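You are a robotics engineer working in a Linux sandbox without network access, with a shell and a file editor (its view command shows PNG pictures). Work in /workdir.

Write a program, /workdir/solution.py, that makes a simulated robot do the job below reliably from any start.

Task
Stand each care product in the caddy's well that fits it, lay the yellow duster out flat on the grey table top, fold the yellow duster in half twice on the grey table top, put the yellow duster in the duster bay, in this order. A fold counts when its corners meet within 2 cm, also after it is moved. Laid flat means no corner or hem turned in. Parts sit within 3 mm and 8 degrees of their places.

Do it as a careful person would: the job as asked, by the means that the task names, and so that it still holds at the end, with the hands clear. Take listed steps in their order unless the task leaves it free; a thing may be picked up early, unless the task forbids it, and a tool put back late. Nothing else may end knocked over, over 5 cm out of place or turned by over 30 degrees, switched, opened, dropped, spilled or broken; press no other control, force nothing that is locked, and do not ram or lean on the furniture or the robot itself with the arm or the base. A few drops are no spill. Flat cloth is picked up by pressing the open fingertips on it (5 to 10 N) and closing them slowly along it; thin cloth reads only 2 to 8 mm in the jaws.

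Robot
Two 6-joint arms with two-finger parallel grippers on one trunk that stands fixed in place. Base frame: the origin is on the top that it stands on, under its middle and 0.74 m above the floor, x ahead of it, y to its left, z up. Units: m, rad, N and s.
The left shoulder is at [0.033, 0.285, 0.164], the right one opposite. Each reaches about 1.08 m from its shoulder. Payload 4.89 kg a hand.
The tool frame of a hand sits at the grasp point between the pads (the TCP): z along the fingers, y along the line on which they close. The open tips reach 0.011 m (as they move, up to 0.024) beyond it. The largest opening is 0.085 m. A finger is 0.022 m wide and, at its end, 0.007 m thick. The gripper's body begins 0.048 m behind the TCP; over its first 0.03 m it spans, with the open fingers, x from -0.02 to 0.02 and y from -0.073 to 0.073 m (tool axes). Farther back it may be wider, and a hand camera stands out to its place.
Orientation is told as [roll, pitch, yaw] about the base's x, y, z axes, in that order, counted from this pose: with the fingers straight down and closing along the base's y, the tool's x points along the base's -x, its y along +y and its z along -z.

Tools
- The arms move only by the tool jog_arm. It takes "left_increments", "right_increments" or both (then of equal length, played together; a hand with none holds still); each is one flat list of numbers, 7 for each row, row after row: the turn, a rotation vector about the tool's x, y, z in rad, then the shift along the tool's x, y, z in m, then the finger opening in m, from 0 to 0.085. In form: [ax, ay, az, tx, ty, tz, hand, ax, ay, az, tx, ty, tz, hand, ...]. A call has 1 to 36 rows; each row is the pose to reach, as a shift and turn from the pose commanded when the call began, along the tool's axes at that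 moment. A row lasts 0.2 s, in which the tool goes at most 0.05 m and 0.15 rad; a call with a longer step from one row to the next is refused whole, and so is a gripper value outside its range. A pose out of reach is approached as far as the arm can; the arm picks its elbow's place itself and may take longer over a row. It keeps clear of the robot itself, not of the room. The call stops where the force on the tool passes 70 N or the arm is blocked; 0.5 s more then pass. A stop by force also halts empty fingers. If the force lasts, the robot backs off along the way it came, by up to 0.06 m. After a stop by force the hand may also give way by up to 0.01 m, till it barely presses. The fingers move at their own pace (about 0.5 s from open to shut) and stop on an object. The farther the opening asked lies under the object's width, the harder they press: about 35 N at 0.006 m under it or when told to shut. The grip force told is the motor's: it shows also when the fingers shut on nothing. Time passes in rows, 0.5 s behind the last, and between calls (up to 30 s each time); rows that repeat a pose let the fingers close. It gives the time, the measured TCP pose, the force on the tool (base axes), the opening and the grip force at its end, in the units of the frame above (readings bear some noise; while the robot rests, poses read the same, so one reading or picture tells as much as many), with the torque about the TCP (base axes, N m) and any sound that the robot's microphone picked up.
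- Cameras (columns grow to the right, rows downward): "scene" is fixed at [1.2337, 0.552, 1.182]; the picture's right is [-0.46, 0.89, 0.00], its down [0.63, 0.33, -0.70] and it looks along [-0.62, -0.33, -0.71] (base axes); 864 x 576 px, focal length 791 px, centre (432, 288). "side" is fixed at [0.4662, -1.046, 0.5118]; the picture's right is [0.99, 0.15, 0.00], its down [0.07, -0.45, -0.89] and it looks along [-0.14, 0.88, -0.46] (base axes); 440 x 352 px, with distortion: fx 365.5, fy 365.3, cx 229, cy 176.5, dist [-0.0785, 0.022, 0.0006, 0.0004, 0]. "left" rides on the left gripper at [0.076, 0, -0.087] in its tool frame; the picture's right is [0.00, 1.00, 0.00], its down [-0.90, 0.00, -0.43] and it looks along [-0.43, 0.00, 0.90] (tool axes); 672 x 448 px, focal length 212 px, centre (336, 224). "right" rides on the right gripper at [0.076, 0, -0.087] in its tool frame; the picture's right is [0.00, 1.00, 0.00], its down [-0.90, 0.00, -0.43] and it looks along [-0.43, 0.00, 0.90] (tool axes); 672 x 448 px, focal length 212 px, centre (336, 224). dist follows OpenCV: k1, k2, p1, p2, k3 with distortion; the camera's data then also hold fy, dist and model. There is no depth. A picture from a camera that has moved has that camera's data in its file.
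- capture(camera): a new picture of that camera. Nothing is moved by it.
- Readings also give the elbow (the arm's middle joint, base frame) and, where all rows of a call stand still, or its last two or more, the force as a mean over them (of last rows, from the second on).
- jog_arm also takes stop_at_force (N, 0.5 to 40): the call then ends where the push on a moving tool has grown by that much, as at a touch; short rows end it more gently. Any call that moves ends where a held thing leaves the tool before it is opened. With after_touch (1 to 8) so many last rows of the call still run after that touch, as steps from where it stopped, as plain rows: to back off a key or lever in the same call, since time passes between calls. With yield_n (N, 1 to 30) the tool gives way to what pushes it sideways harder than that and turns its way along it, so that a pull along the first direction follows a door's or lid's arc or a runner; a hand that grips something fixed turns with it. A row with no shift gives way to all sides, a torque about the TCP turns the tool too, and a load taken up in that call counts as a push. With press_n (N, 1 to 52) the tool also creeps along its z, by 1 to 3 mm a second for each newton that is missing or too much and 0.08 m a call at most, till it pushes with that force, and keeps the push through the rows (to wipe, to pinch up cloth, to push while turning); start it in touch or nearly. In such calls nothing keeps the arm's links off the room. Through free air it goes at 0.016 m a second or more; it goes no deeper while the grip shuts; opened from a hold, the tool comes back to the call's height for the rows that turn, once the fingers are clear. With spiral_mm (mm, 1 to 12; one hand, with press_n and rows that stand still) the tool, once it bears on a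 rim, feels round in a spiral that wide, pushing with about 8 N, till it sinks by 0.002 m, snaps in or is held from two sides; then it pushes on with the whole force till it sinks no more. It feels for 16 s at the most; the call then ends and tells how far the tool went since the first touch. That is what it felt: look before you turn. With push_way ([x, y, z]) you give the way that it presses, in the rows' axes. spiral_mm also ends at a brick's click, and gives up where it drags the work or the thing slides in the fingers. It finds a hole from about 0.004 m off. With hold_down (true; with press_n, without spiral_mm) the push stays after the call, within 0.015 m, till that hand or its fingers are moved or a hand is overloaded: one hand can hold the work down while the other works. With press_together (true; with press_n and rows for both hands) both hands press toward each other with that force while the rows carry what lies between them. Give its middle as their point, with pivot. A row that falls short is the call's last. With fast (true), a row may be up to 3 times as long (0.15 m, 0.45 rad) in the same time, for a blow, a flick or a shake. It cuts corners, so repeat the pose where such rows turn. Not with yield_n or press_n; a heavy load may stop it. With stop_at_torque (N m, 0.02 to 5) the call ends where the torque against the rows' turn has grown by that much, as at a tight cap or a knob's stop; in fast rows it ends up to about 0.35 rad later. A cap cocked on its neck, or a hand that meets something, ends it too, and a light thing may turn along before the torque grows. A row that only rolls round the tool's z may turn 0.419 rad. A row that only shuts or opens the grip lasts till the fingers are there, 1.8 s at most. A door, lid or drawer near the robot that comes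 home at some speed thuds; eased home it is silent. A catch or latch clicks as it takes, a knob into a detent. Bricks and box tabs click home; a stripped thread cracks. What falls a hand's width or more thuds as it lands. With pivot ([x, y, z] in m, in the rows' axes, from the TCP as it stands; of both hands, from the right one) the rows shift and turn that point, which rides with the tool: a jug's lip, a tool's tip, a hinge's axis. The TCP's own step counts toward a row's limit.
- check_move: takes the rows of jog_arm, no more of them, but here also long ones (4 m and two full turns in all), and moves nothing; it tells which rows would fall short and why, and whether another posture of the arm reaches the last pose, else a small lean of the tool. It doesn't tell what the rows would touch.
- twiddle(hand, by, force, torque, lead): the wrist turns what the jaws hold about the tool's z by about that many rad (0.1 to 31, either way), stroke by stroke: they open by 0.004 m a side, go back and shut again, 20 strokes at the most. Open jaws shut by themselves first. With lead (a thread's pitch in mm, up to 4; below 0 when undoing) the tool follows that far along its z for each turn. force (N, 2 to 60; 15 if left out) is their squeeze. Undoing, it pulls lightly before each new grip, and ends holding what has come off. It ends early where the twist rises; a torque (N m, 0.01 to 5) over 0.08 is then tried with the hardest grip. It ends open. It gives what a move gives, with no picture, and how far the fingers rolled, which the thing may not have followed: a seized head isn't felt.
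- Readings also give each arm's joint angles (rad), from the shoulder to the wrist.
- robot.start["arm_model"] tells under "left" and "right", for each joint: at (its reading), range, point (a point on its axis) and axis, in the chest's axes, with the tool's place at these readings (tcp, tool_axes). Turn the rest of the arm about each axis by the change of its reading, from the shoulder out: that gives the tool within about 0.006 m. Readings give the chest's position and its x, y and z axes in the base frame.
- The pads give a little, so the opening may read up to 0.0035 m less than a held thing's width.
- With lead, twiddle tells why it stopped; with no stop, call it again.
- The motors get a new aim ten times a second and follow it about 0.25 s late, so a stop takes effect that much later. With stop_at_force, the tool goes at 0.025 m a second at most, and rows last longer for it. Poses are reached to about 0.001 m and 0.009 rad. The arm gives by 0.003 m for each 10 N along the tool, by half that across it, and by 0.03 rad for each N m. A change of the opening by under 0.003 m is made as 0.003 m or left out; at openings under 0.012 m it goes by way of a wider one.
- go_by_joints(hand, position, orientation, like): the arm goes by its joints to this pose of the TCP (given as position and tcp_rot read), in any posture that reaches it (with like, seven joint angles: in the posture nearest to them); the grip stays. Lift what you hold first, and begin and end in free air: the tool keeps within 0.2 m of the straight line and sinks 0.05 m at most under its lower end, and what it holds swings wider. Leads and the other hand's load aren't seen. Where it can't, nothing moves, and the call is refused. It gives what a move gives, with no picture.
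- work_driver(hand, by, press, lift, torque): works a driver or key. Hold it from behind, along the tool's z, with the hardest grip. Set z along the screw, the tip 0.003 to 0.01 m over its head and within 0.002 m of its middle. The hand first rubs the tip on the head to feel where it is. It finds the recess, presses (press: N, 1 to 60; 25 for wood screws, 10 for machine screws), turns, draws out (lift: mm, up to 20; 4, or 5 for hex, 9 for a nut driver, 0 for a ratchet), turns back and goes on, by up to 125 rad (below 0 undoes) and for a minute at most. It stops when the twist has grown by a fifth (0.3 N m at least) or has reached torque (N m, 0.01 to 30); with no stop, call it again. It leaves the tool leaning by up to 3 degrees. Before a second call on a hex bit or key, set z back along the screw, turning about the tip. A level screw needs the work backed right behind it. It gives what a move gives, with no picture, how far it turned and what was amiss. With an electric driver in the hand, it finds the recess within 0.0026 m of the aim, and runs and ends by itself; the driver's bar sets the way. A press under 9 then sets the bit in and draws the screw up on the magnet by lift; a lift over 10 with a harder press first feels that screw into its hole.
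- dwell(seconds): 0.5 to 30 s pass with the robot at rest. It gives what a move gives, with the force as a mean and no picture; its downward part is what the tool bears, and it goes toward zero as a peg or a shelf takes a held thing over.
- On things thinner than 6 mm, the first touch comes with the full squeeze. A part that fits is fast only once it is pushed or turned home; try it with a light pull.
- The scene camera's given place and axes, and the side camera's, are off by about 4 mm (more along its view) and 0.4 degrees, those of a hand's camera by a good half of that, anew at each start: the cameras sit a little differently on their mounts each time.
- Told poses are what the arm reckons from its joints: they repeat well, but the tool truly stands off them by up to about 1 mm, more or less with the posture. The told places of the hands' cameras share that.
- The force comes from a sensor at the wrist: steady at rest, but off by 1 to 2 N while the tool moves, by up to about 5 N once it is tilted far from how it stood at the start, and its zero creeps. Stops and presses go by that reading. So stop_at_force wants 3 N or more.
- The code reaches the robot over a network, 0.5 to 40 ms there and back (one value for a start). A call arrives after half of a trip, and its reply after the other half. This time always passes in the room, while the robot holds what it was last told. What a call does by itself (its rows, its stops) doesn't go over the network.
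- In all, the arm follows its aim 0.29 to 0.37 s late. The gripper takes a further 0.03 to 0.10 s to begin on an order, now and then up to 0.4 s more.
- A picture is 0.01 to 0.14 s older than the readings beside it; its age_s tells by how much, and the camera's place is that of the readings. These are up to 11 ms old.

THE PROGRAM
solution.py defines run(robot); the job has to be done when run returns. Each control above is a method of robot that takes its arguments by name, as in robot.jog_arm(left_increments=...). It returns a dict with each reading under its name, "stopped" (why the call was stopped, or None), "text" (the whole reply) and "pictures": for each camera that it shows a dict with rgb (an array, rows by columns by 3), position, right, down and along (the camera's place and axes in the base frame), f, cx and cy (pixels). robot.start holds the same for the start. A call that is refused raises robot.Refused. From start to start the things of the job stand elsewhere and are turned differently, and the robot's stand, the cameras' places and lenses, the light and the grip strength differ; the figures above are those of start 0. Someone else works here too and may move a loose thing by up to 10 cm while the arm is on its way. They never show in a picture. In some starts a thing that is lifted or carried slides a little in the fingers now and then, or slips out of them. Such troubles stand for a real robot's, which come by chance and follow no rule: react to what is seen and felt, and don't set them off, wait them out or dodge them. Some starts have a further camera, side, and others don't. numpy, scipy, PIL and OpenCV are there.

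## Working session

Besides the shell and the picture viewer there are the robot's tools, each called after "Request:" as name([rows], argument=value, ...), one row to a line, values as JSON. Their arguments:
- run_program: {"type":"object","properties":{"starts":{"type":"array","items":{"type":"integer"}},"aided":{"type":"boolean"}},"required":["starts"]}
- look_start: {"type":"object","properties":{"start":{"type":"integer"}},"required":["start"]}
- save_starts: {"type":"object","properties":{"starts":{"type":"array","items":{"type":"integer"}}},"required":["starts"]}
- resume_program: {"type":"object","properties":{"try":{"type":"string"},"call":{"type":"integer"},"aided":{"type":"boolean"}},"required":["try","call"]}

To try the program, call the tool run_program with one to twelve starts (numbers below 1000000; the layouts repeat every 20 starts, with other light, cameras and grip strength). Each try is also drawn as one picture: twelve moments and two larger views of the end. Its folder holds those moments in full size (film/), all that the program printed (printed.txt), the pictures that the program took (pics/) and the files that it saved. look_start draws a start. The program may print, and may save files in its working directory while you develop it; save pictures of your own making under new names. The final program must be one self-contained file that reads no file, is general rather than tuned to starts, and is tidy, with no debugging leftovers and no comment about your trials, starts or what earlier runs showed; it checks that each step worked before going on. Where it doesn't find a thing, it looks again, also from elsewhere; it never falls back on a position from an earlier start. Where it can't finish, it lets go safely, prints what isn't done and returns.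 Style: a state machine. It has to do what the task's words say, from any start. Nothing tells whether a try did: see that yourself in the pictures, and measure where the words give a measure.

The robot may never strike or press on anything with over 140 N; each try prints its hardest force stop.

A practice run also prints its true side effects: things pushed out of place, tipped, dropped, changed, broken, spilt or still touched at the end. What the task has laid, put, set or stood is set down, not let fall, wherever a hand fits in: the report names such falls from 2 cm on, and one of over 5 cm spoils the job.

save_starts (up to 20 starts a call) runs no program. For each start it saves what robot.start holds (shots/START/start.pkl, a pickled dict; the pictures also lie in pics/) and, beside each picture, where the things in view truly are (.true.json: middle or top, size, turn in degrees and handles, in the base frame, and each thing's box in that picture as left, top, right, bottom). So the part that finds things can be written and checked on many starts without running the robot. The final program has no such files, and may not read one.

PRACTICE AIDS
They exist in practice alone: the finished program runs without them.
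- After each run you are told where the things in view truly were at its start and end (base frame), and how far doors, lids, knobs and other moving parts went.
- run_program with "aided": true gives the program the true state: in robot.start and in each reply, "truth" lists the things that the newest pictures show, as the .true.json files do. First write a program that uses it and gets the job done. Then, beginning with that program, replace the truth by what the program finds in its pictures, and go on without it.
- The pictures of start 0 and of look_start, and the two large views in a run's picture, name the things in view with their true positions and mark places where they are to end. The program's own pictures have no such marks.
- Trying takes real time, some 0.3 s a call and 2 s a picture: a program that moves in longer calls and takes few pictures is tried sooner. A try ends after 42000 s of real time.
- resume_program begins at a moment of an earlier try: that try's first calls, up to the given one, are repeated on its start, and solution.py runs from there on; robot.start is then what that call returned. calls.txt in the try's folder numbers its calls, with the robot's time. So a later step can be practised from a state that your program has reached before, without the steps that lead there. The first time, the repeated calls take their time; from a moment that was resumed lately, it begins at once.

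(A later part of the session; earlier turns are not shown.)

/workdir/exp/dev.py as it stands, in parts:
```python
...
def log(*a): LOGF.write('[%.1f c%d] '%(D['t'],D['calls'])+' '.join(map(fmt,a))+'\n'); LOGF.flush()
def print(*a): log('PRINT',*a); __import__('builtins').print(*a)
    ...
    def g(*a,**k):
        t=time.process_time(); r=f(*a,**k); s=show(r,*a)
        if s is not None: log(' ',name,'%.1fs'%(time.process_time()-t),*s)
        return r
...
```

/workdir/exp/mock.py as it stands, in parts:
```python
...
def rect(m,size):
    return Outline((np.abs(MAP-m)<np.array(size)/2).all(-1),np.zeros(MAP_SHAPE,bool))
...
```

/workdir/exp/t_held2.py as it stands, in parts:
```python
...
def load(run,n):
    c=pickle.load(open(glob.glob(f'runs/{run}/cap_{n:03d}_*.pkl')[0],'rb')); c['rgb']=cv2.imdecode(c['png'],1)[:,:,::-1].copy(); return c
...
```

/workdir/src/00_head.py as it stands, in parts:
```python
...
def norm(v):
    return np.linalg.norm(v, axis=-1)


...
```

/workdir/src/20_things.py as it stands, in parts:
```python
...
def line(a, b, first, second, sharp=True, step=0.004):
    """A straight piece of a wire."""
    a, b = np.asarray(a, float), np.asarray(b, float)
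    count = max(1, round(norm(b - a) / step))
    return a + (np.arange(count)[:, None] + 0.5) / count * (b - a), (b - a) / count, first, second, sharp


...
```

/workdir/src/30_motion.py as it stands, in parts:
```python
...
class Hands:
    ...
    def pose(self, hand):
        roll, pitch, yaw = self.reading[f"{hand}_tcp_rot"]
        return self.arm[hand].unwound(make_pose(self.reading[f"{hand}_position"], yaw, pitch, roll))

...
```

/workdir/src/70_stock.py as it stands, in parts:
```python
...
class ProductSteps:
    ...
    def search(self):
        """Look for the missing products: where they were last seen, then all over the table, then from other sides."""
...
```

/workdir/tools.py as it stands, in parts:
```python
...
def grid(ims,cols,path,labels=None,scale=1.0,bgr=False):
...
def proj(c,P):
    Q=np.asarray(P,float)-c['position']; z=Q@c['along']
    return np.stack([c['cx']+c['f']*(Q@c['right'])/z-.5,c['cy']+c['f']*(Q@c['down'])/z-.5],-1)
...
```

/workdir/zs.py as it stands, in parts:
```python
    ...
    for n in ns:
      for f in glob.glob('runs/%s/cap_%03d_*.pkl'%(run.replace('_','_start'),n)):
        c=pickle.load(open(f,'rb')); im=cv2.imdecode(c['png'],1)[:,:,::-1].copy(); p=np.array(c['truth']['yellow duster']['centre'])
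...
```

```bash
cd /workdir; for r in $(ls -d runs/062_start* | sort -t t -k3 -n); do echo $r; grep -h -E "FOLDED\? 1|STACK" $r/log.txt | sed 's/\.0\([],]\)/\1/g' | sed 's/ u \[.*len/ len/' | cut -c1-200; done
```

```text
runs/062_start0
[352.5 c190] FOLDED? 1 True gap 7 [[-0.75, 158.75, -2], [2.25, 164.75, -2], [-2.75, -163.25, 0], [1.25, -160.25, 4]]
[389.4 c209] STACK table order [0, 1, 2, 3] along [16, -6, 6, 10] side [5, -12, 6, 1] z [1, 5, 6, 10] gap 28 sides [166, 167, 168, 177] dent 11 len 180 wid 170
[431.4 c234] STACK bay order [0, 1, 2, 3] along [14, -4, 4, 12] side [5, -7, 8, -6] z [7, 9, 12, 17] gap 21 sides [172, 171, 165, 158] dent 5 len 178 wid 172
[691.2 c356] FOLDED? 1 True gap 5 [[-0.25, -165.75, -0.5], [-2.25, -161.75, 0.5], [2.75, 165.25, 0.5], [-0.25, 162.25, -0.5]]
[723.4 c375] STACK table order [0, 2, 3, 1] along [-22, 2, -2, -4] side [-11, 6, 2, 4] z [1, 2, 2, 4] gap 30 sides [168, 165, 166, 182] dent 15 len 183 wid 173
[762.8 c400] STACK bay order [0, 2, 3, 1] along [-22, 4, -4, -2] side [-8, 8, 6, -5] z [8, 9, 9, 11] gap 30 sides [181, 177, 165, 155] dent 15 len 183 wid 177
runs/062_start1
[420.7 c223] FOLDED? 1 True gap 11 [[0.25, -166.25, 5], [-0.75, 158.75, -1], [0.25, 165.75, -2], [0.25, -158.25, -2]]
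[456.9 c242] STACK table order [0, 2, 3, 1] along [13, 1, -1, 3] side [4, 3, -10, 2] z [1, 1, 2, 3] gap 20 sides [167, 168, 167, 168] dent 3 len 170 wid 170
[496.1 c266] STACK bay order [0, 3, 2, 1] along [13, -1, 1, 8] side [1, -11, 5, 5] z [7, 8, 9, 10] gap 18 sides [166, 168, 169, 167] dent 5 len 173 wid 170
runs/062_start5
[448.1 c243] FOLDED? 1 True gap 5 [[0.75, 163.25, -1.25], [-0.25, -160.75, -1.25], [-0.25, -165.75, -0.25], [-0.25, 163.25, 2.75]]
[489.3 c262] STACK table order [0, 2, 1, 3] along [-10, 8, -8, -5] side [7, 0, -17, 10] z [1, 1, 2, 4] gap 28 sides [173, 171, 162, 173] dent 9 len 176 wid 174
[526.4 c286] STACK table order [2, 0, 1, 3] along [2, 3, -3, 6] side [-0, 8, -16, 8] z [7, 9, 13, 13] gap 25 sides [163, 179, 164, 165] dent 9 len 171 wid 179
[967.4 c496] FOLDED? 1 True gap 29 [[-6.75, 162, -0.5], [22.25, 160, -0.5], [-12.75, -165, -0.5], [-2.75, -157, 1.5]]
runs/062_start6
[384.4 c200] FOLDED? 1 True gap 3 [[-0.75, 163.5, 0], [2.25, 164.5, -1], [-0.75, -163.5, -1], [-0.75, -164.5, 2]]
[426.9 c219] STACK table order [3, 0, 2, 1] along [14, 10, -10, -12] side [7, 10, -6, -12] z [1, 2, 3, 5] gap 32 sides [167, 186, 166, 167] dent 16 len 185 wid 169
[715.3 c355] FOLDED? 1 True gap 28 [[-2.75, 163.5, -3.75], [-1.75, 158.5, -5.75], [-1.75, -169.5, -5.75], [6.25, -152.5, 15.25]]
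runs/062_start9
[495.7 c268] FOLDED? 1 True gap 26 [[-5, 167.75, -0.5], [13, 148.75, -0.5], [-4, -158.25, -0.5], [-4, -158.25, 1.5]]
[702.9 c365] FOLDED? 1 True gap 18 [[0.5, -168.75, 2.5], [2.5, -150.75, 5.5], [-2.5, 162.25, -1.5], [-0.5, 157.25, -6.5]]
[741.1 c384] STACK table order [3, 2, 0, 1] along [-15, 16, -16, 15] side [-16, 23, -8, 0] z [1, 1, 13, 17] gap 49 sides [176, 170, 178, 174] dent 18 len 187 wid 181
runs/062_start11
[753.6 c397] FOLDED? 1 True gap 10 [[-1.25, -166, 1.75], [-0.25, 158, 0.75], [0.75, 165, -1.25], [0.75, -157, -1.25]]
[789.6 c416] STACK table order [0, 2, 1, 3] along [15, -10, 10, -8] side [28, -17, -6, -6] z [1, 3, 6, 11] gap 51 sides [185, 171, 160, 178] dent 20 len 189 wid 192
[1059.9 c546] FOLDED? 1 True gap 33 [[-10, 158.25, 1.25], [-5, 154.25, -0.75], [-1, -169.75, -3.75], [16, -142.75, 3.25]]
runs/062_start12
[602.5 c302] FOLDED? 1 True gap 9 [[-2.25, -161.75, 2.5], [5.75, 159.25, 0.5], [-0.25, 165.25, -1.5], [-3.25, -162.75, -1.5]]
[643.9 c321] STACK table order [2, 3, 1, 0] along [-12, -9, 9, 9] side [-7, -7, 4, 11] z [1, 3, 4, 4] gap 29 sides [170, 169, 164, 178] dent 17 len 180 wid 171
[682.8 c346] STACK bay order [2, 1, 3, 0] along [-11, 9, -9, 15] side [-7, 4, -9, 12] z [9, 11, 11, 12] gap 33 sides [188, 167, 172, 159] dent 18 len 189 wid 170
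[923.4 c454] FOLDED? 1 True gap 5 [[0.5, -159, -2.75], [-0.5, 160, 1.25], [-1.5, 163, 3.25], [1.5, -164, -1.75]]
[959.5 c473] STACK table order [1, 2, 3, 0] along [-20, 2, -2, -21] side [-14, 13, 9, -8] z [1, 4, 9, 11] gap 35 sides [169, 162, 162, 191] dent 15 len 194 wid 187
runs/062_start14
[403.1 c214] FOLDED? 1 True gap 8 [[0.25, 164.5, -3], [-0.75, 160.5, -4], [1.25, -163.5, 0], [-0.75, -161.5, 7]]
[440.0 c233] STACK table order [0, 1, 2, 3] along [19, 10, -10, 9] side [12, 1, -16, 2] z [1, 4, 6, 11] gap 41 sides [166, 167, 186, 166] dent 17 len 191 wid 179
[880.5 c428] FOLDED? 1 True gap 12 [[-0.75, -166.25, -4.75], [0.25, -160.25, 5.25], [-0.75, 164.75, 4.25], [1.25, 161.75, -4.75]]
[916.6 c447] STACK table order [1, 3, 0, 2] along [14, 7, -7, 10] side [1, 2, -10, 7] z [1, 1, 9, 17] gap 25 sides [172, 180, 166, 164] dent 17 len 180 wid 172
[956.6 c473] STACK table order [1, 3, 0, 2] along [11, 7, -7, 20] side [-2, -0, -16, 19] z [7, 7, 16, 24] gap 45 sides [178, 161, 195, 175] dent 17 len 212 wid 198
runs/062_start15
[377.7 c206] FOLDED? 1 True gap 10 [[-0.75, 166.75, -2], [0.25, -160.25, -2], [0.25, -165.25, 0], [0.25, 158.75, 4]]
[412.6 c225] STACK table order [2, 1, 0, 3] along [26, 0, -0, 19] side [9, -6, -6, 4] z [1, 4, 5, 10] gap 31 sides [168, 188, 163, 167] dent 13 len 186 wid 171
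[772.8 c395] FOLDED? 1 True gap 21 [[-2, -164, -2.5], [-3, -158, -4.5], [3, 168, -4.5], [2, 154, 11.5]]
[809.8 c414] STACK table order [0, 1, 2, 3] along [20, 7, -7, 17] side [9, -0, -7, -1] z [1, 1, 3, 19] gap 31 sides [163, 178, 168, 173] dent 14 len 179 wid 170
[1017.7 c515] FOLDED? 1 True gap 25 [[-4.75, 169.75, 0], [-5.75, -153.25, 0], [2.25, -165.25, 0], [8.25, 148.75, 0]]
runs/062_start17
[343.2 c192] FOLDED? 1 True gap 7 [[-1.25, -164.75, -0.75], [-0.25, 161.25, 4.25], [-0.25, 165.25, -1.75], [1.75, -161.75, -1.75]]
[380.0 c211] STACK table order [0, 1, 2, 3] along [7, 10, -10, -1] side [9, 2, -10, -1] z [1, 1, 1, 2] gap 25 sides [174, 165, 166, 181] dent 16 len 181 wid 174
[414.0 c232] STACK bay order [1, 0, 3, 2] along [6, 5, -5, -11] side [0, 6, 1, -7] z [7, 8, 8, 9] gap 21 sides [176, 168, 164, 160] dent 7 len 179 wid 173
runs/062_start18
[377.9 c207] FOLDED? 1 True gap 21 [[-5.75, 163, 1.75], [13.25, 154, 2.75], [-4.75, -161, -4.25], [-2.75, -156, -0.25]]
[414.8 c226] STACK table order [0, 1, 2, 3] along [9, 7, -7, -5] side [11, -16, 3, 2] z [1, 1, 1, 11] gap 27 sides [169, 162, 168, 173] dent 7 len 171 wid 174
[456.6 c251] STACK bay order [1, 0, 2, 3] along [-7, 8, -8, 3] side [0, 10, 4, -15] z [7, 8, 12, 14] gap 26 sides [169, 171, 168, 158] dent 6 len 172 wid 174
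[715.9 c367] FOLDED? 1 True gap 20 [[-5.25, 165, -2], [9.75, 153, 3], [-4.25, -162, -8], [-0.25, -156, 7]]
[976.0 c491] FOLDED? 1 True gap 13 [[1, -164, -0.75], [-2, 154, 2.25], [-1, 167, -0.75], [2, -157, -0.75]]
runs/062_start19
[338.4 c186] FOLDED? 1 True gap 7 [[-2.25, -163, 0.75], [0.75, 159, -0.25], [2.75, 166, -0.25], [-1.25, -162, -0.25]]
[381.4 c205] STACK table order [0, 3, 1, 2] along [14, -9, 9, -9] side [11, -6, 1, -5] z [1, 2, 4, 4] gap 29 sides [170, 179, 165, 168] dent 12 len 180 wid 172
[400.8 c219] STACK table order [0, 3, 1, 2] along [14, -9, 9, -9] side [11, -7, 1, -6] z [1, 2, 4, 4] gap 29 sides [170, 180, 165, 167] dent 12 len 181 wid 173
[439.4 c243] STACK bay order [0, 3, 1, 2] along [10, -8, 8, -7] side [7, -4, 1, -3] z [7, 9, 11, 11] gap 20 sides [166, 174, 163, 165] dent 8 len 177 wid 170
```

```bash
cd /workdir; for r in $(ls -d runs/062_start* | sort -t t -k3 -n); do echo $r; grep -h -E "RESULT fold 1" $r/log.txt | cut -c1-200; done
```

```text
runs/062_start0
[375.6 c200] RESULT fold 1 pinched w [6.7, 6.1] gap 261 [[-1, -28, 0], [-2, -27, 0], [3, 26, 1], [3, 26, 0]]
[379.4 c202] RESULT fold 1 hanging w [4.0, 4.0] gap 29 [[9, 3, 35], [10, -9, 21], [-8, 5, 26], [-13, 0, 37]]
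[382.6 c205] RESULT fold 1 laid w [4.0, 4.0] gap 29 [[10, 5, 1], [-13, -12, 4], [0, 7, 6], [3, 0, 10]]
[709.3 c366] RESULT fold 1 pinched w [12.8, 4.4] gap 273 [[11, 18, 0], [10, 20, 0], [3, -20, -1], [4, -20, -1]]
[713.1 c368] RESULT fold 1 hanging w [5.3, 4.0] gap 34 [[-13, -12, 12], [-4, 3, 32], [9, 6, 31], [9, 4, 29]]
[716.3 c371] RESULT fold 1 laid w [5.3, 4.0] gap 30 [[-16, -10, 1], [2, 3, 3], [9, 6, 2], [4, 2, 2]]
runs/062_start1
[442.5 c233] RESULT fold 1 pinched w [6.0, 7.6] gap 249 [[-3, 36, 1], [2, -21, 1], [0, -22, 0], [2, 25, 0]]
[446.3 c235] RESULT fold 1 hanging w [4.4, 3.6] gap 36 [[20, 0, 37], [-12, -3, 43], [-15, -5, 30], [9, 9, 30]]
[449.4 c238] RESULT fold 1 laid w [4.4, 3.6] gap 20 [[9, -4, 1], [-1, -2, 4], [-3, -4, 1], [-6, 10, 2]]
runs/062_start5
[470.6 c253] RESULT fold 1 pinched w [8.8, 7.3] gap 260 [[0, -28, 0], [5, 27, 0], [5, 28, 0], [1, -28, -1]]
[474.5 c255] RESULT fold 1 hanging w [4.4, 4.4] gap 38 [[-9, -7, 30], [10, 14, 24], [17, -1, 34], [-18, -6, 40]]
[477.7 c258] RESULT fold 1 laid w [3.9, 4.4] gap 29 [[-7, -8, 1], [-7, 17, 2], [11, 1, 1], [2, -10, 4]]
runs/062_start6
[407.4 c210] RESULT fold 1 pinched w [4.1, 8.1] gap 282 [[-5, -32, 0], [6, -18, 3], [9, 16, 0], [5, 24, -1]]
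[411.3 c212] RESULT fold 1 hanging w [3.7, 4.1] gap 40 [[-6, -14, 31], [-13, 13, 11], [6, 5, 12], [14, -6, 33]]
[415.3 c215] RESULT fold 1 laid w [3.7, 3.7] gap 32 [[9, -11, 2], [-12, 12, 5], [-10, 6, 3], [14, -7, 1]]
runs/062_start9
[727.5 c375] RESULT fold 1 pinched w [4.0, 7.6] gap 269 [[6, 23, 0], [4, 28, 1], [-13, -47, 2], [2, -22, 0]]
[731.3 c377] RESULT fold 1 hanging w [3.6, 3.2] gap 65 [[-20, -13, 22], [-18, -2, 45], [24, 24, 52], [14, -10, 22]]
[734.4 c380] RESULT fold 1 laid w [3.6, 3.2] gap 50 [[-17, -8, 12], [14, 0, 17], [17, 22, 1], [-15, -16, 1]]
runs/062_start11
[776.0 c407] RESULT fold 1 pinched w [4.0, 6.8] gap 278 [[4, 21, -1], [16, -15, 0], [19, -8, 0], [9, 15, 0]]
[779.8 c409] RESULT fold 1 hanging w [3.6, 4.0] gap 47 [[6, -26, 37], [-6, 7, 35], [-5, 14, 15], [7, 3, 16]]
[782.9 c412] RESULT fold 1 laid w [3.6, 4.0] gap 51 [[16, -27, 1], [7, 7, 7], [-12, 16, 3], [-9, 5, 11]]
runs/062_start12
[625.1 c312] RESULT fold 1 pinched w [8.4, 7.3] gap 267 [[3, 29, 0], [1, -24, 0], [-1, -24, 0], [3, 26, 0]]
[628.9 c314] RESULT fold 1 hanging w [3.6, 3.6] gap 35 [[-14, 9, 30], [9, 2, 32], [12, -6, 12], [-8, -5, 17]]
[632.0 c317] RESULT fold 1 laid w [3.6, 3.6] gap 30 [[10, 12, 4], [10, 3, 3], [-12, -8, 1], [-9, -7, 3]]
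[945.7 c464] RESULT fold 1 pinched w [7.6, 7.6] gap 268 [[9, 16, 1], [-1, -27, 0], [-3, -29, -1], [5, 24, 0]]
[949.4 c466] RESULT fold 1 hanging w [3.6, 3.6] gap 40 [[-14, -11, 13], [9, -6, 15], [16, 10, 29], [-11, 7, 30]]
[952.6 c469] RESULT fold 1 laid w [3.6, 3.1] gap 36 [[-12, -8, 11], [-11, -14, 1], [14, 12, 4], [8, 8, 9]]
runs/062_start14
[426.4 c224] RESULT fold 1 pinched w [13.2, 6.5] gap 273 [[4, -24, 0], [4, -23, 0], [9, 19, 0], [7, 22, 0]]
[430.2 c226] RESULT fold 1 hanging w [5.3, 3.2] gap 35 [[12, 7, 30], [11, 6, 30], [-8, -15, 11], [-17, 4, 30]]
[433.4 c229] RESULT fold 1 laid w [5.3, 3.2] gap 40 [[13, 11, 1], [3, 1, 4], [-18, -14, 6], [2, 2, 11]]
[902.8 c438] RESULT fold 1 pinched w [4.8, 7.6] gap 265 [[20, -1, 0], [16, 4, 0], [1, -27, -2], [1, -25, 0]]
[906.5 c440] RESULT fold 1 hanging w [4.3, 5.3] gap 44 [[8, 7, 14], [19, 0, 36], [-24, -8, 34], [-4, 0, 28]]
[909.7 c443] RESULT fold 1 laid w [4.3, 4.8] gap 24 [[-13, 9, 9], [8, 0, 1], [4, -6, 16], [2, -2, 1]]
runs/062_start15
[399.2 c216] RESULT fold 1 pinched w [4.0, 5.1] gap 276 [[10, -19, 0], [10, 18, 0], [5, 26, 1], [7, -24, 0]]
[402.9 c218] RESULT fold 1 hanging w [4.0, 3.2] gap 29 [[-5, 6, 10], [3, 6, 11], [9, -6, 33], [-8, -6, 32]]
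[406.0 c221] RESULT fold 1 laid w [4.0, 3.2] gap 31 [[-12, 6, 5], [-11, 6, 4], [15, -8, 1], [7, -4, 10]]
[796.2 c405] RESULT fold 1 pinched w [7.2, 6.1] gap 271 [[-6, 31, 1], [-3, 25, -1], [7, -17, 0], [4, -21, -1]]
[800.0 c407] RESULT fold 1 hanging w [3.6, 4.0] gap 33 [[11, -8, 34], [11, -2, 25], [-5, 10, 13], [-18, 0, 40]]
[803.1 c410] RESULT fold 1 laid w [3.6, 4.0] gap 31 [[10, -9, 1], [-2, 0, 1], [-16, 8, 3], [8, 1, 19]]
runs/062_start17
[365.4 c202] RESULT fold 1 pinched w [4.5, 8.8] gap 261 [[2, 31, 0], [6, -22, 0], [7, -20, 0], [3, 34, 0]]
[370.1 c204] RESULT fold 1 hanging w [4.5, 3.5] gap 32 [[-9, 12, 32], [9, 1, 32], [0, -11, 11], [-1, -1, 27]]
[373.2 c207] RESULT fold 1 laid w [4.8, 3.5] gap 26 [[6, 9, 2], [9, 2, 1], [-12, -10, 1], [-1, -1, 2]]
runs/062_start18
[400.4 c217] RESULT fold 1 pinched w [7.2, 7.2] gap 252 [[0, -29, 0], [0, -29, -2], [7, 27, 0], [7, 28, 0]]
[404.5 c219] RESULT fold 1 hanging w [3.6, 5.2] gap 25 [[4, 12, 36], [7, -12, 32], [-3, 1, 24], [-9, -2, 28]]
[407.7 c222] RESULT fold 1 laid w [3.6, 5.2] gap 26 [[9, 11, 1], [6, -15, 1], [-8, 3, 1], [-7, 2, 11]]
[734.2 c377] RESULT fold 1 pinched w [10.4, 3.6] gap 253 [[3, -18, -1], [3, -18, -1], [3, 26, 0], [4, 26, 1]]
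[738.0 c379] RESULT fold 1 hanging w [10.4, 3.2] gap 117 [[-8, -19, 18], [-24, 52, 6], [9, 20, 1], [23, -52, 34]]
[741.1 c382] RESULT fold 1 laid w [10.4, 3.2] gap 117 [[9, -24, 3], [-14, 50, 29], [-22, 31, 1], [26, -56, 1]]
[1000.4 c501] RESULT fold 1 pinched w [11.2, 7.2] gap 276 [[0, 28, 0], [13, -10, 0], [15, -9, 0], [1, 25, 0]]
[1004.3 c503] RESULT fold 1 hanging w [2.4, 5.6] gap 56 [[6, -24, 35], [-10, 3, 28], [8, 21, 1], [-4, 1, 16]]
[1008.2 c506] RESULT fold 1 laid w [2.4, 3.6] gap 75 [[28, -29, 2], [-1, 6, 8], [-27, 22, 1], [1, 1, 11]]
runs/062_start19
[362.3 c196] RESULT fold 1 pinched w [4.8, 3.7] gap 272 [[2, 29, 2], [8, -28, 0], [10, -21, 0], [6, 22, 0]]
[366.4 c198] RESULT fold 1 hanging w [3.3, 3.7] gap 29 [[7, -11, 31], [-4, -2, 37], [-8, 6, 13], [6, 7, 13]]
[369.5 c201] RESULT fold 1 laid w [3.7, 3.7] gap 28 [[13, -11, 1], [8, -1, 4], [-10, 5, 4], [-9, 6, 2]]
```

```bash
cd /workdir; cat > zt.py <<'EOF'
"""zt.py RUN tag [cols] : top-down rectified view around the duster for captures with this tag"""
import sys,glob,tools,cv2,numpy as np,pickle,re
ims=[];lab=[]
for r in sorted(glob.glob('runs/%s_start*'%sys.argv[1]),key=lambda r:int(r.split('start')[1])):
    L=open(r+'/log.txt').read().splitlines(); cap=0
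    for l in L:
        m=re.search(r'cap (\d+) \w+ inspect$',l)
        if m: cap=int(m[1])
        if sys.argv[2] in l:
            c=pickle.load(open(glob.glob(r+'/cap_%03d_*.pkl'%cap)[0],'rb')); c['rgb']=cv2.imdecode(c['png'],1)[:,:,::-1].copy(); d=c['truth']['yellow duster']; x,y=d['centre'][:2]; h=float(sys.argv[4]) if len(sys.argv)>4 else .125; res=2*h/330
            im=tools.rect(c,x-h,x+h,y-h,y+h,.004,res)[::-1,::-1].copy(); K=np.array(d['own_corners'])
            for n,k in enumerate(K[np.argsort(K[:,2])]): cv2.circle(im,(int((y+h-k[1])/res),int((x+h-k[0])/res)),2,[(255,0,0),(0,200,0),(0,80,255),(255,0,255)][n],-1)
            ims.append(im); g=re.search(r'gap (\d+)',l); lab.append('%s #%d gap %s'%(r.split('start')[1],cap,g and g[1]))
tools.grid(ims,int(sys.argv[3]),'v/g.png',lab)
EOF
python3 zt.py 062 "STACK table" 5
```

```text
(no output)
```

View /workdir/v/g.png

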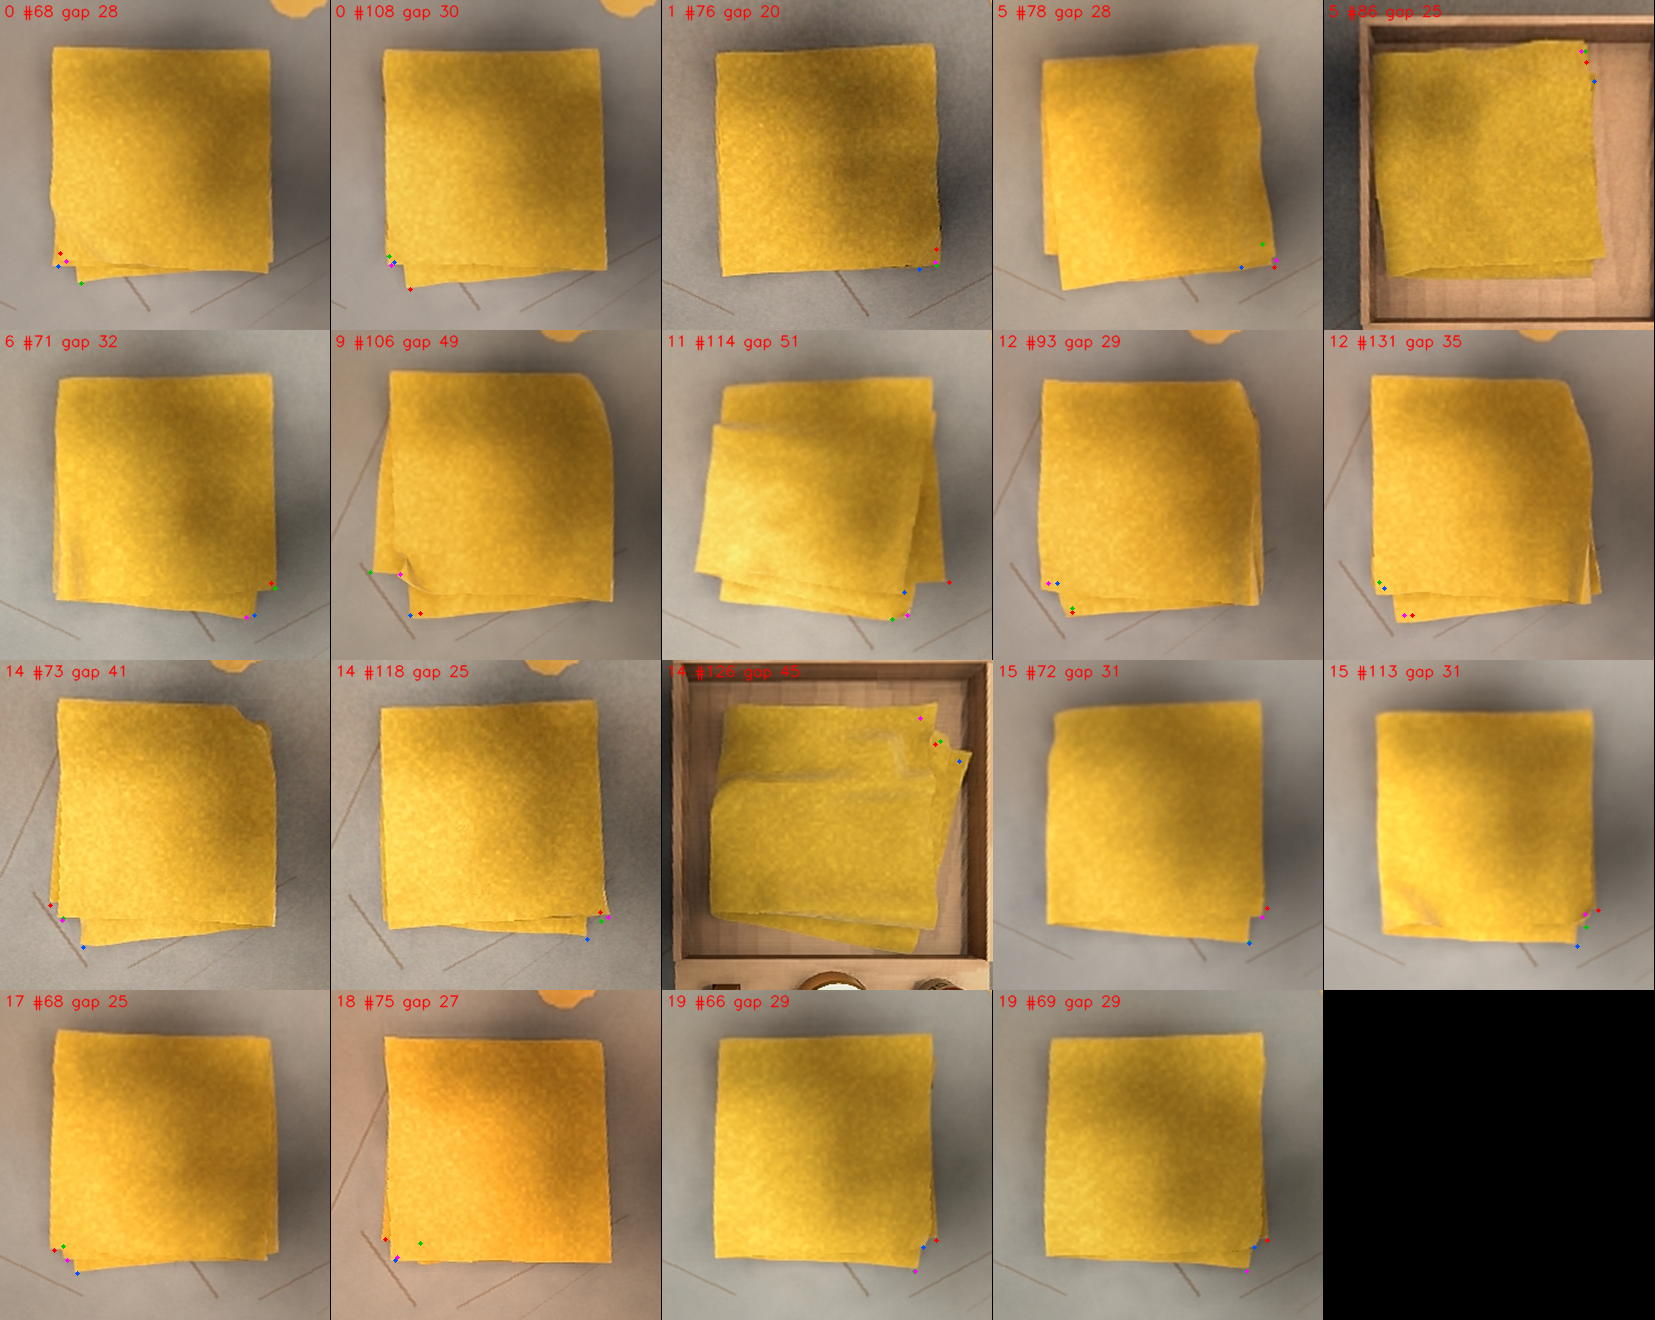

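```bash
cd /workdir; cat > xs2.py <<'EOF'
"""xs2.py RUN [first count]: cross-section at the hem side from the peek pictures"""
import pickle,glob,cv2,numpy as np,sys
out=[]; fs=sorted(glob.glob(f'/workdir/runs/{sys.argv[1]}_start*/cap_*_hem.pkl'),key=lambda f:(int(f.split('start')[1].split('/')[0]),f))
a,n=int(sys.argv[2]),int(sys.argv[3]); print(len(fs))
for f in fs[a:a+n]:
    c=pickle.load(open(f,'rb')); im=cv2.imdecode(c['png'],1)[:,:,::-1]; d=c['truth']['yellow duster']; K=np.array(d['own_corners']); k=K.mean(0)
    w=c['along'][:2]/np.linalg.norm(c['along'][:2]); u=np.array([-w[1],w[0]]); u*=np.sign((np.array(d['centre'][:2])-k[:2])@u); res=.00013
    s=np.arange(-.02,.17,res); zs=np.arange(.028,-.006,-res)
    P=np.concatenate([np.broadcast_to(k[:2]+s[:,None]*u,(len(zs),len(s),2)),np.broadcast_to(zs[:,None,None],(len(zs),len(s),1))],-1); D=P-c['position']; z=D@c['along']; U=c['cx']+c['f']*(D@c['right'])/z; V=c['cy']+c['f']*(D@c['down'])/z
    g=cv2.remap(im,U.astype('f4'),V.astype('f4'),cv2.INTER_CUBIC); g=(255*(g/255.)**.5).astype('u1'); g=np.ascontiguousarray(g)
    for m in range(0,170,10): cv2.line(g,(int((m/1000+.02)/res),0),(int((m/1000+.02)/res),6+6*(m%20==0)),(255,0,0))
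    for q in K:
        r=q-c['position']; t=((k[:2]-c['position'][:2])@w)/(r[:2]@w); p=c['position']+t*r; cv2.circle(g,(int(((p[:2]-k[:2])@u+.02)/res),int((.028-p[2])/res)),3,(255,0,0),-1)
    cv2.putText(g,f[14:-4],(5,30),0,.6,(255,0,0)); out.append(g)
cv2.imwrite('v/g.png',np.vstack(out)[:,:,::-1])
EOF
python3 xs2.py 062 0 6; grep RESULT runs/059_start4/log.txt
```

```text
16
[455.9 c9] RESULT fold 1 seeded w [13.6, 11.2] gap 285 [[-10, -28, 0], [-2, 15, 0], [-5, 21, -1], [-9, -28, 0]]
[457.2 c12] RESULT fold 1 up w [60.4, 60.4] gap 298 [[-9, -25, 0], [-5, 5, 0], [-8, 10, -1], [-8, -26, 0]]
[463.2 c17] RESULT fold 1 pinched w [4.8, 8.8] gap 258 [[2, -35, 0], [-8, 35, 0], [-11, 42, -1], [4, -34, -1]]
[467.0 c19] RESULT fold 1 hanging w [4.4, 3.2] gap 30 [[-12, 2, 29], [13, -2, 30], [15, -4, 38], [-14, 4, 32]]
[470.2 c22] RESULT fold 1 laid w [4.4, 3.2] gap 15 [[-4, -2, 3], [-4, 3, 1], [11, -2, 1], [-4, 0, 5]]
[477.3 c26] RESULT calls 26
```

View /workdir/v/g.png

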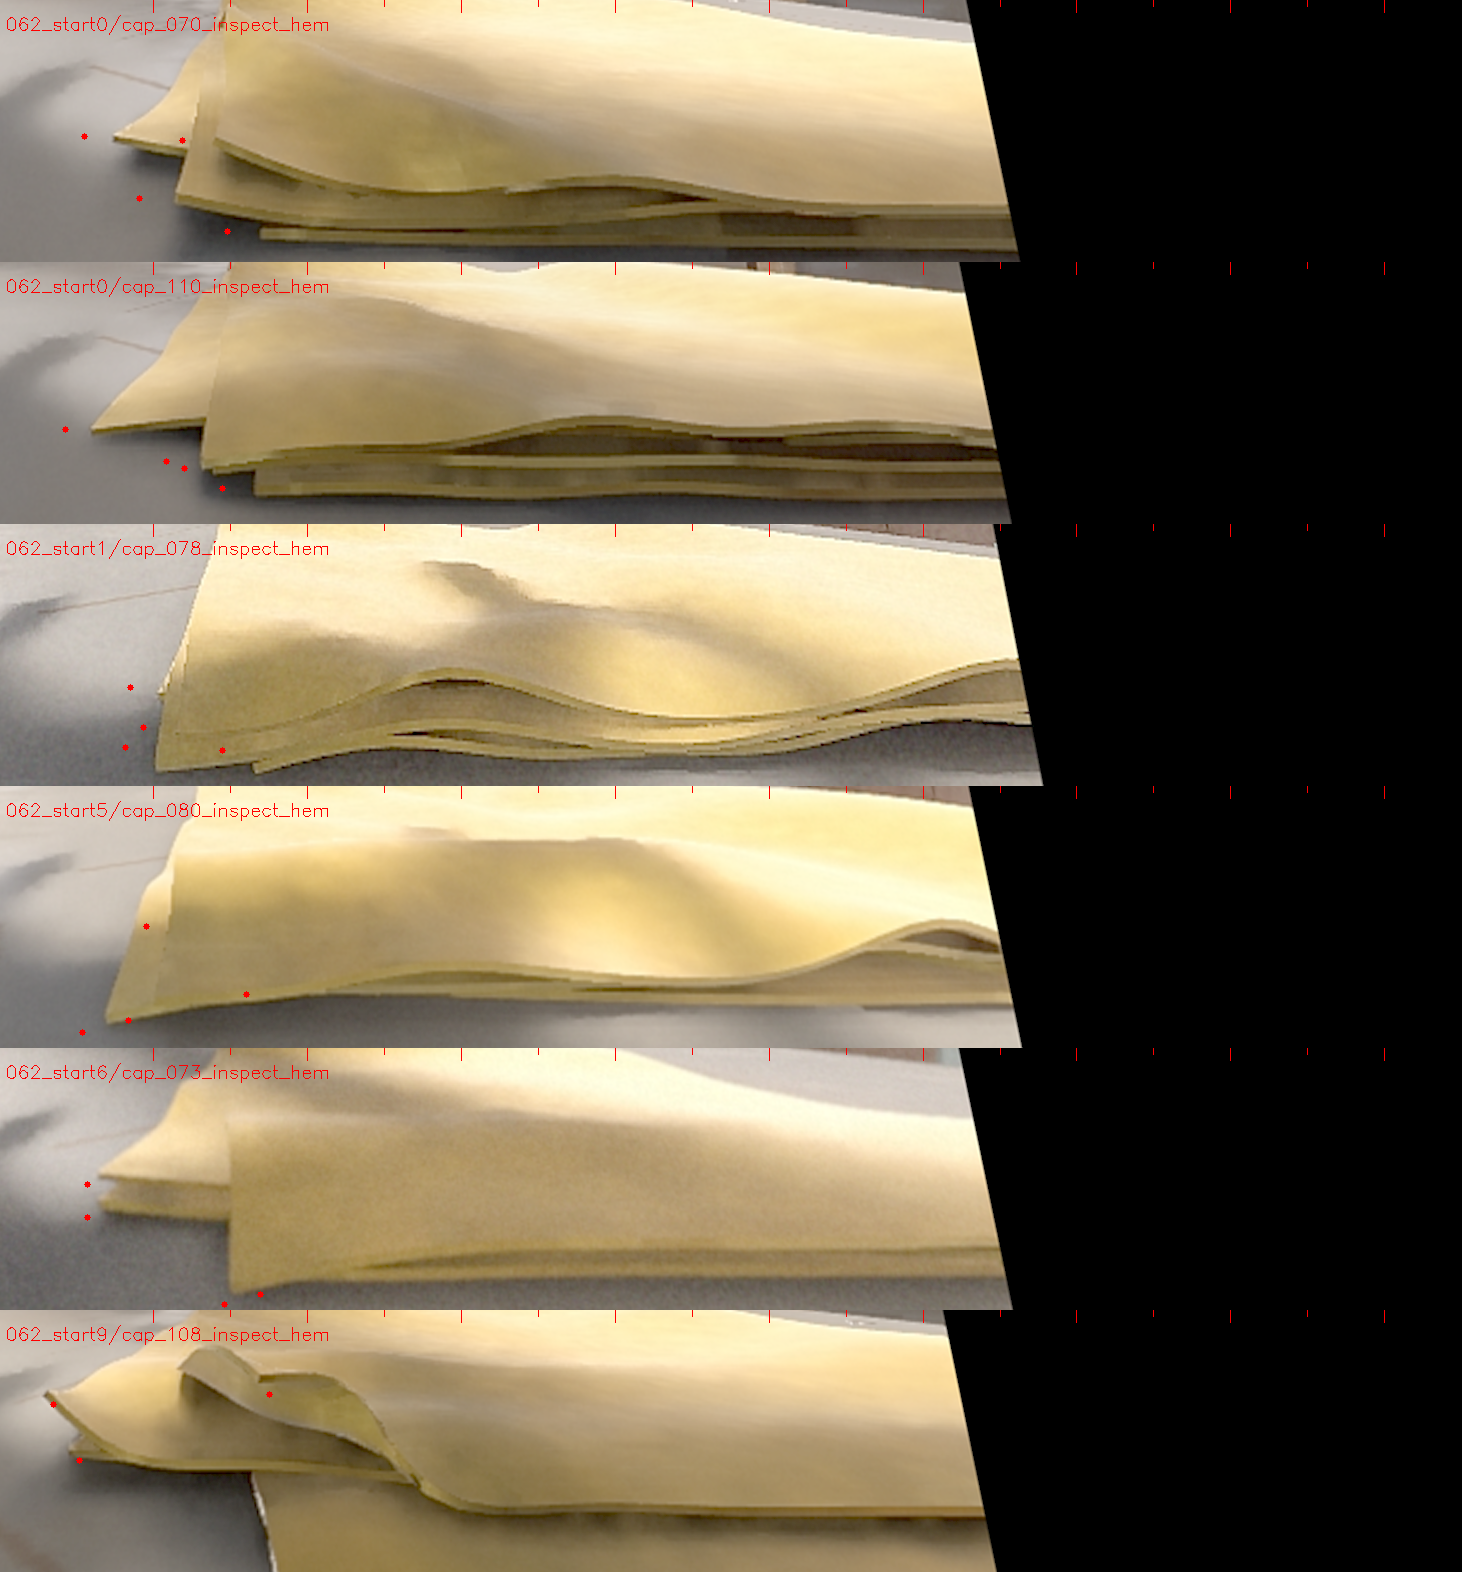

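```bash
cd /workdir; cat > zp.py <<'EOF'
"""zp.py RUN tag cols: zoom on the fingertips of the hem-side (near) hand"""
import pickle,glob,cv2,numpy as np,sys,tools
ims=[];lab=[]
fs=sorted((f for r in sys.argv[1].split(',') for f in glob.glob(f'/workdir/runs/{r}_start*/cap_*_fold_{sys.argv[2]}.pkl')),key=lambda f:(f[14:17],int(f.split('start')[1].split('/')[0]),f))
for f in fs:
    c=pickle.load(open(f,'rb')); h=c['cam']; o='left' if h=='right' else 'right'
    if h not in c['poses']: continue
    K=np.array(c['truth']['yellow duster']['own_corners']).mean(0)
    if (np.linalg.norm(c['poses'][h][:2]-K[:2])>np.linalg.norm(c['poses'][o][:2]-K[:2]))!=(len(sys.argv)>4): continue
    if np.linalg.norm(c['poses'][h][:2]-c['poses'][o][:2])>.22: continue
    im=cv2.imdecode(c['png'],1)[:,:,::-1]; im=im[205:325,266:406]; im=(255*(im/255.)**.5).astype('u1')
    ims.append(cv2.resize(im,None,fx=2.8,fy=2.8,interpolation=cv2.INTER_CUBIC)[::-1]); lab.append(f[14:].replace('_start',' ').replace('/cap_',' #')[:11]+' w%.1f'%(1000*c['widths'][h]))
tools.grid(ims,int(sys.argv[3]),'v/g.png',lab)
EOF
python3 zp.py 062 pinched 4
```

```text
(no output)
```

View /workdir/v/g.png

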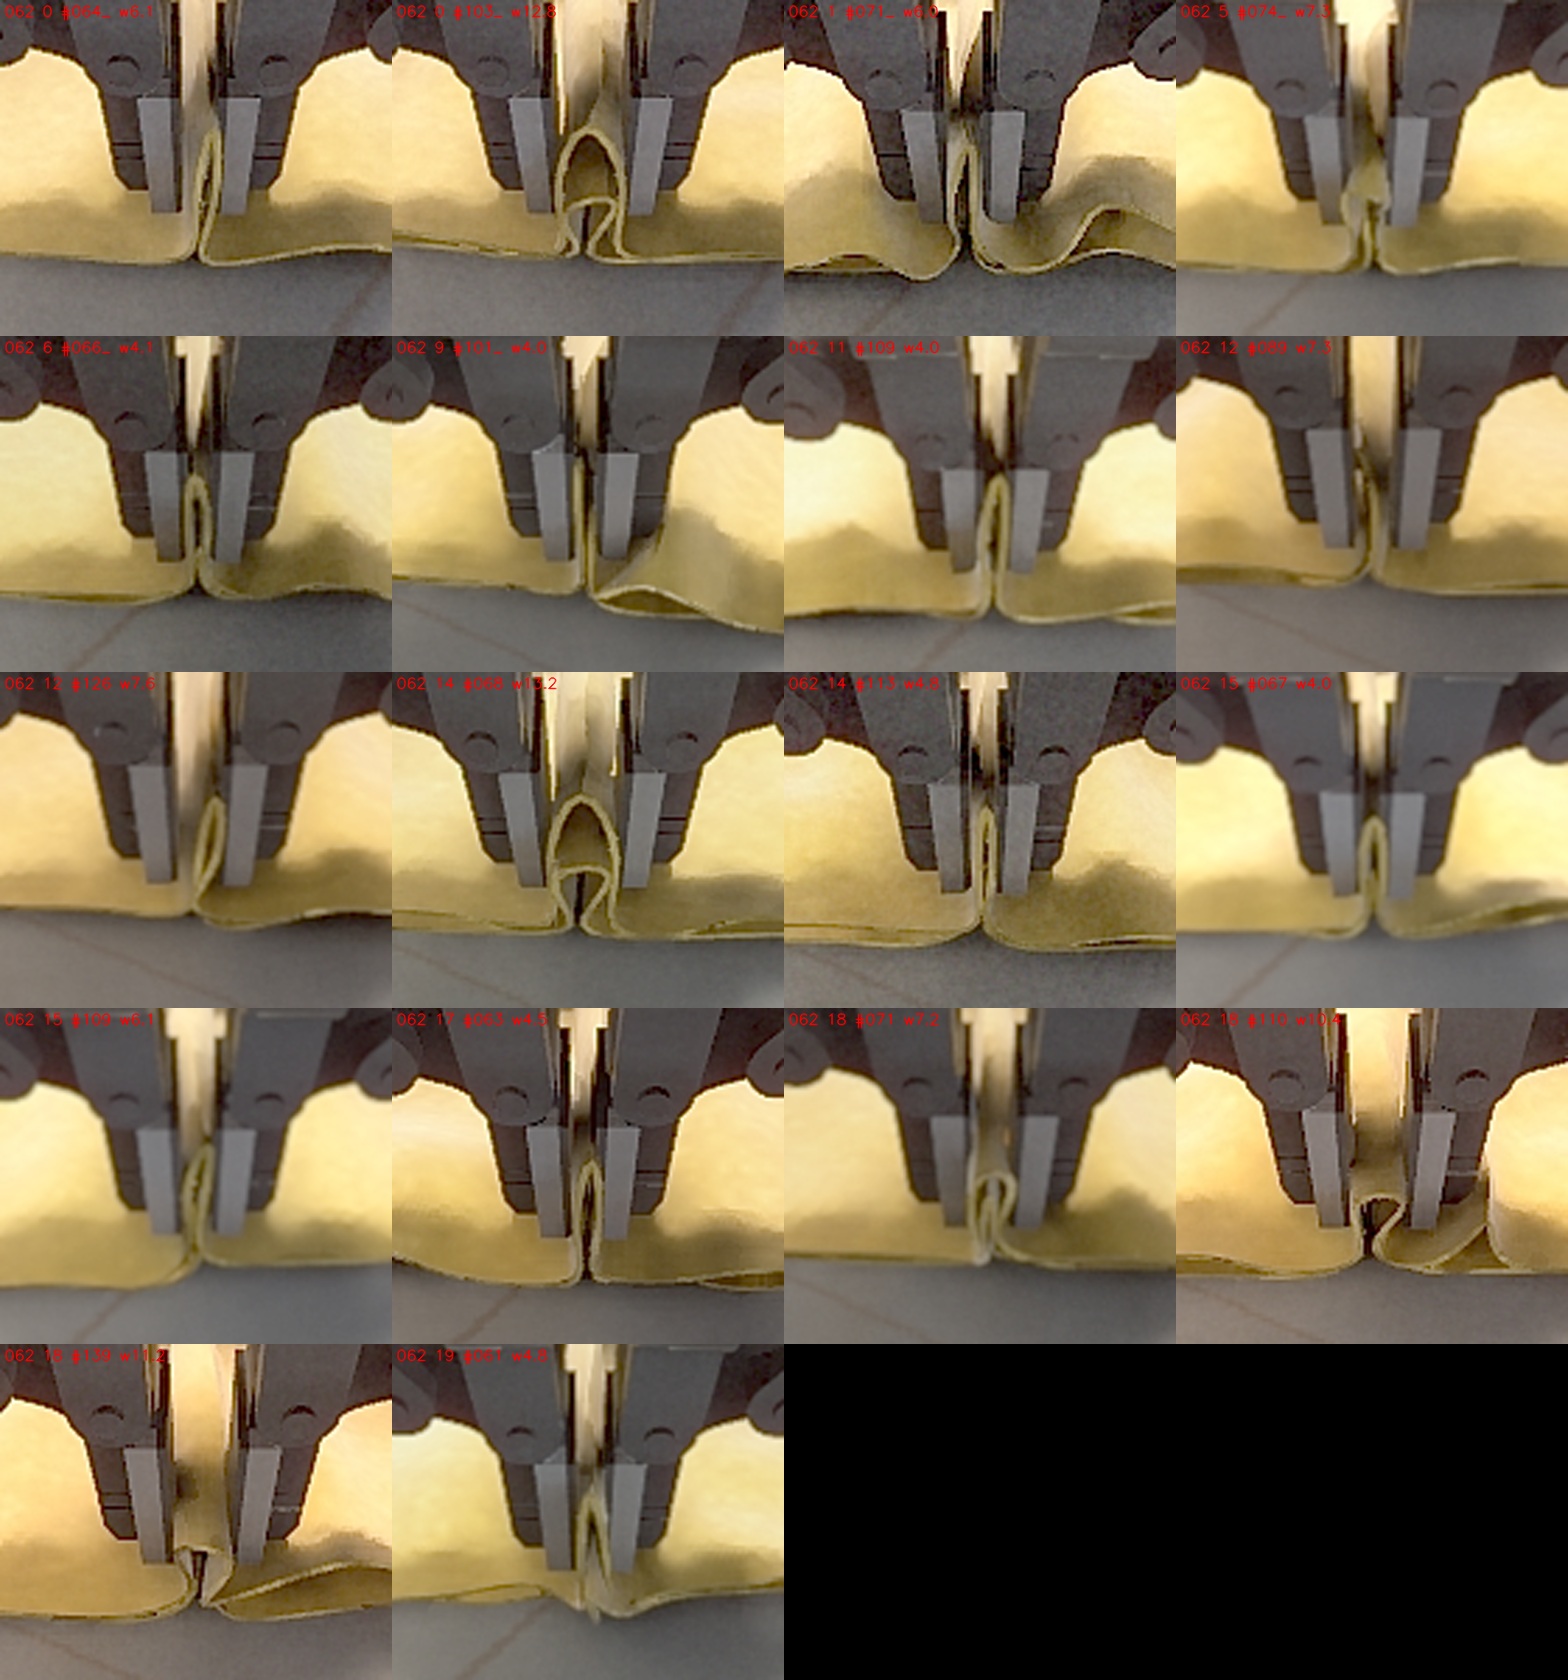

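```bash
cd /workdir; cat > zl.py <<'EOF'
"""zl.py run_start:cap ... : the plane of the cloth's edge in front of the fingers, to scale (grid 10 mm)"""
import pickle,glob,cv2,numpy as np,sys,tools
from scipy.spatial.transform import Rotation
ims=[];lab=[];res=.00016
for spec in sys.argv[2:]:
    run,ns=spec.split(':')
    for n in ns.split(','):
        f=glob.glob('runs/%s/cap_%03d_*.pkl'%(run.replace('_','_start'),int(n)))[0]; c=pickle.load(open(f,'rb')); c['rgb']=cv2.imdecode(c['png'],1)[:,:,::-1].copy(); p=c['poses'][c['cam']]
        A=Rotation.from_euler('ZYX',p[3:]).as_matrix()@np.diag([-1,1,-1.]); tip=p[:3]+.0245*A[:,2]; y=A[:,1]*[1,1,0]; y/=np.linalg.norm(y); x=np.cross(y,[0,0,-1.]); o=tip*[1,1,0]+.021*x
        s=np.arange(-.04,.04,res); z=np.arange(.045,-.008,-res); P=o+s[None,:,None]*y+z[:,None,None]*np.array([0,0,1.]); uv=tools.proj(c,P).astype('f4')
        g=cv2.remap(c['rgb'],uv[...,0],uv[...,1],cv2.INTER_CUBIC); g=(255*(g/255.)**.5).astype('u1')
        for a in range(-40,41,10):
            for b in range(0,41,10): cv2.circle(g,(int((a/1000+.04)/res),int((.045-b/1000)/res)),1,(255,0,0),-1)
        ims.append(g); lab.append(spec.split(':')[0]+'#'+n+' '+c['tag']+' w%.1f'%(1000*c['widths'][c['cam']]))
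tools.grid(ims,int(sys.argv[1]),'v/g.png',lab)
EOF
ls runs/059_start4/ | grep cap_ | tr '\n' ' '; python3 zl.py 3 062_14:68 062_0:103,64 062_18:110,139,71 059_4:3,4,5,6,7,8
```

```text
cap_001_inspect.pkl cap_002_fold.pkl cap_003_fold_seed.pkl cap_004_fold_seed.pkl cap_005_fold_seedup.pkl cap_006_fold_seedup.pkl cap_007_fold_pinched.pkl cap_008_fold_pinched.pkl cap_009_fold_hanging.pkl cap_010_fold_laid.pkl cap_011_fold_laid.pkl cap_012_inspect.pkl cap_013_peek_hem.pkl 
```

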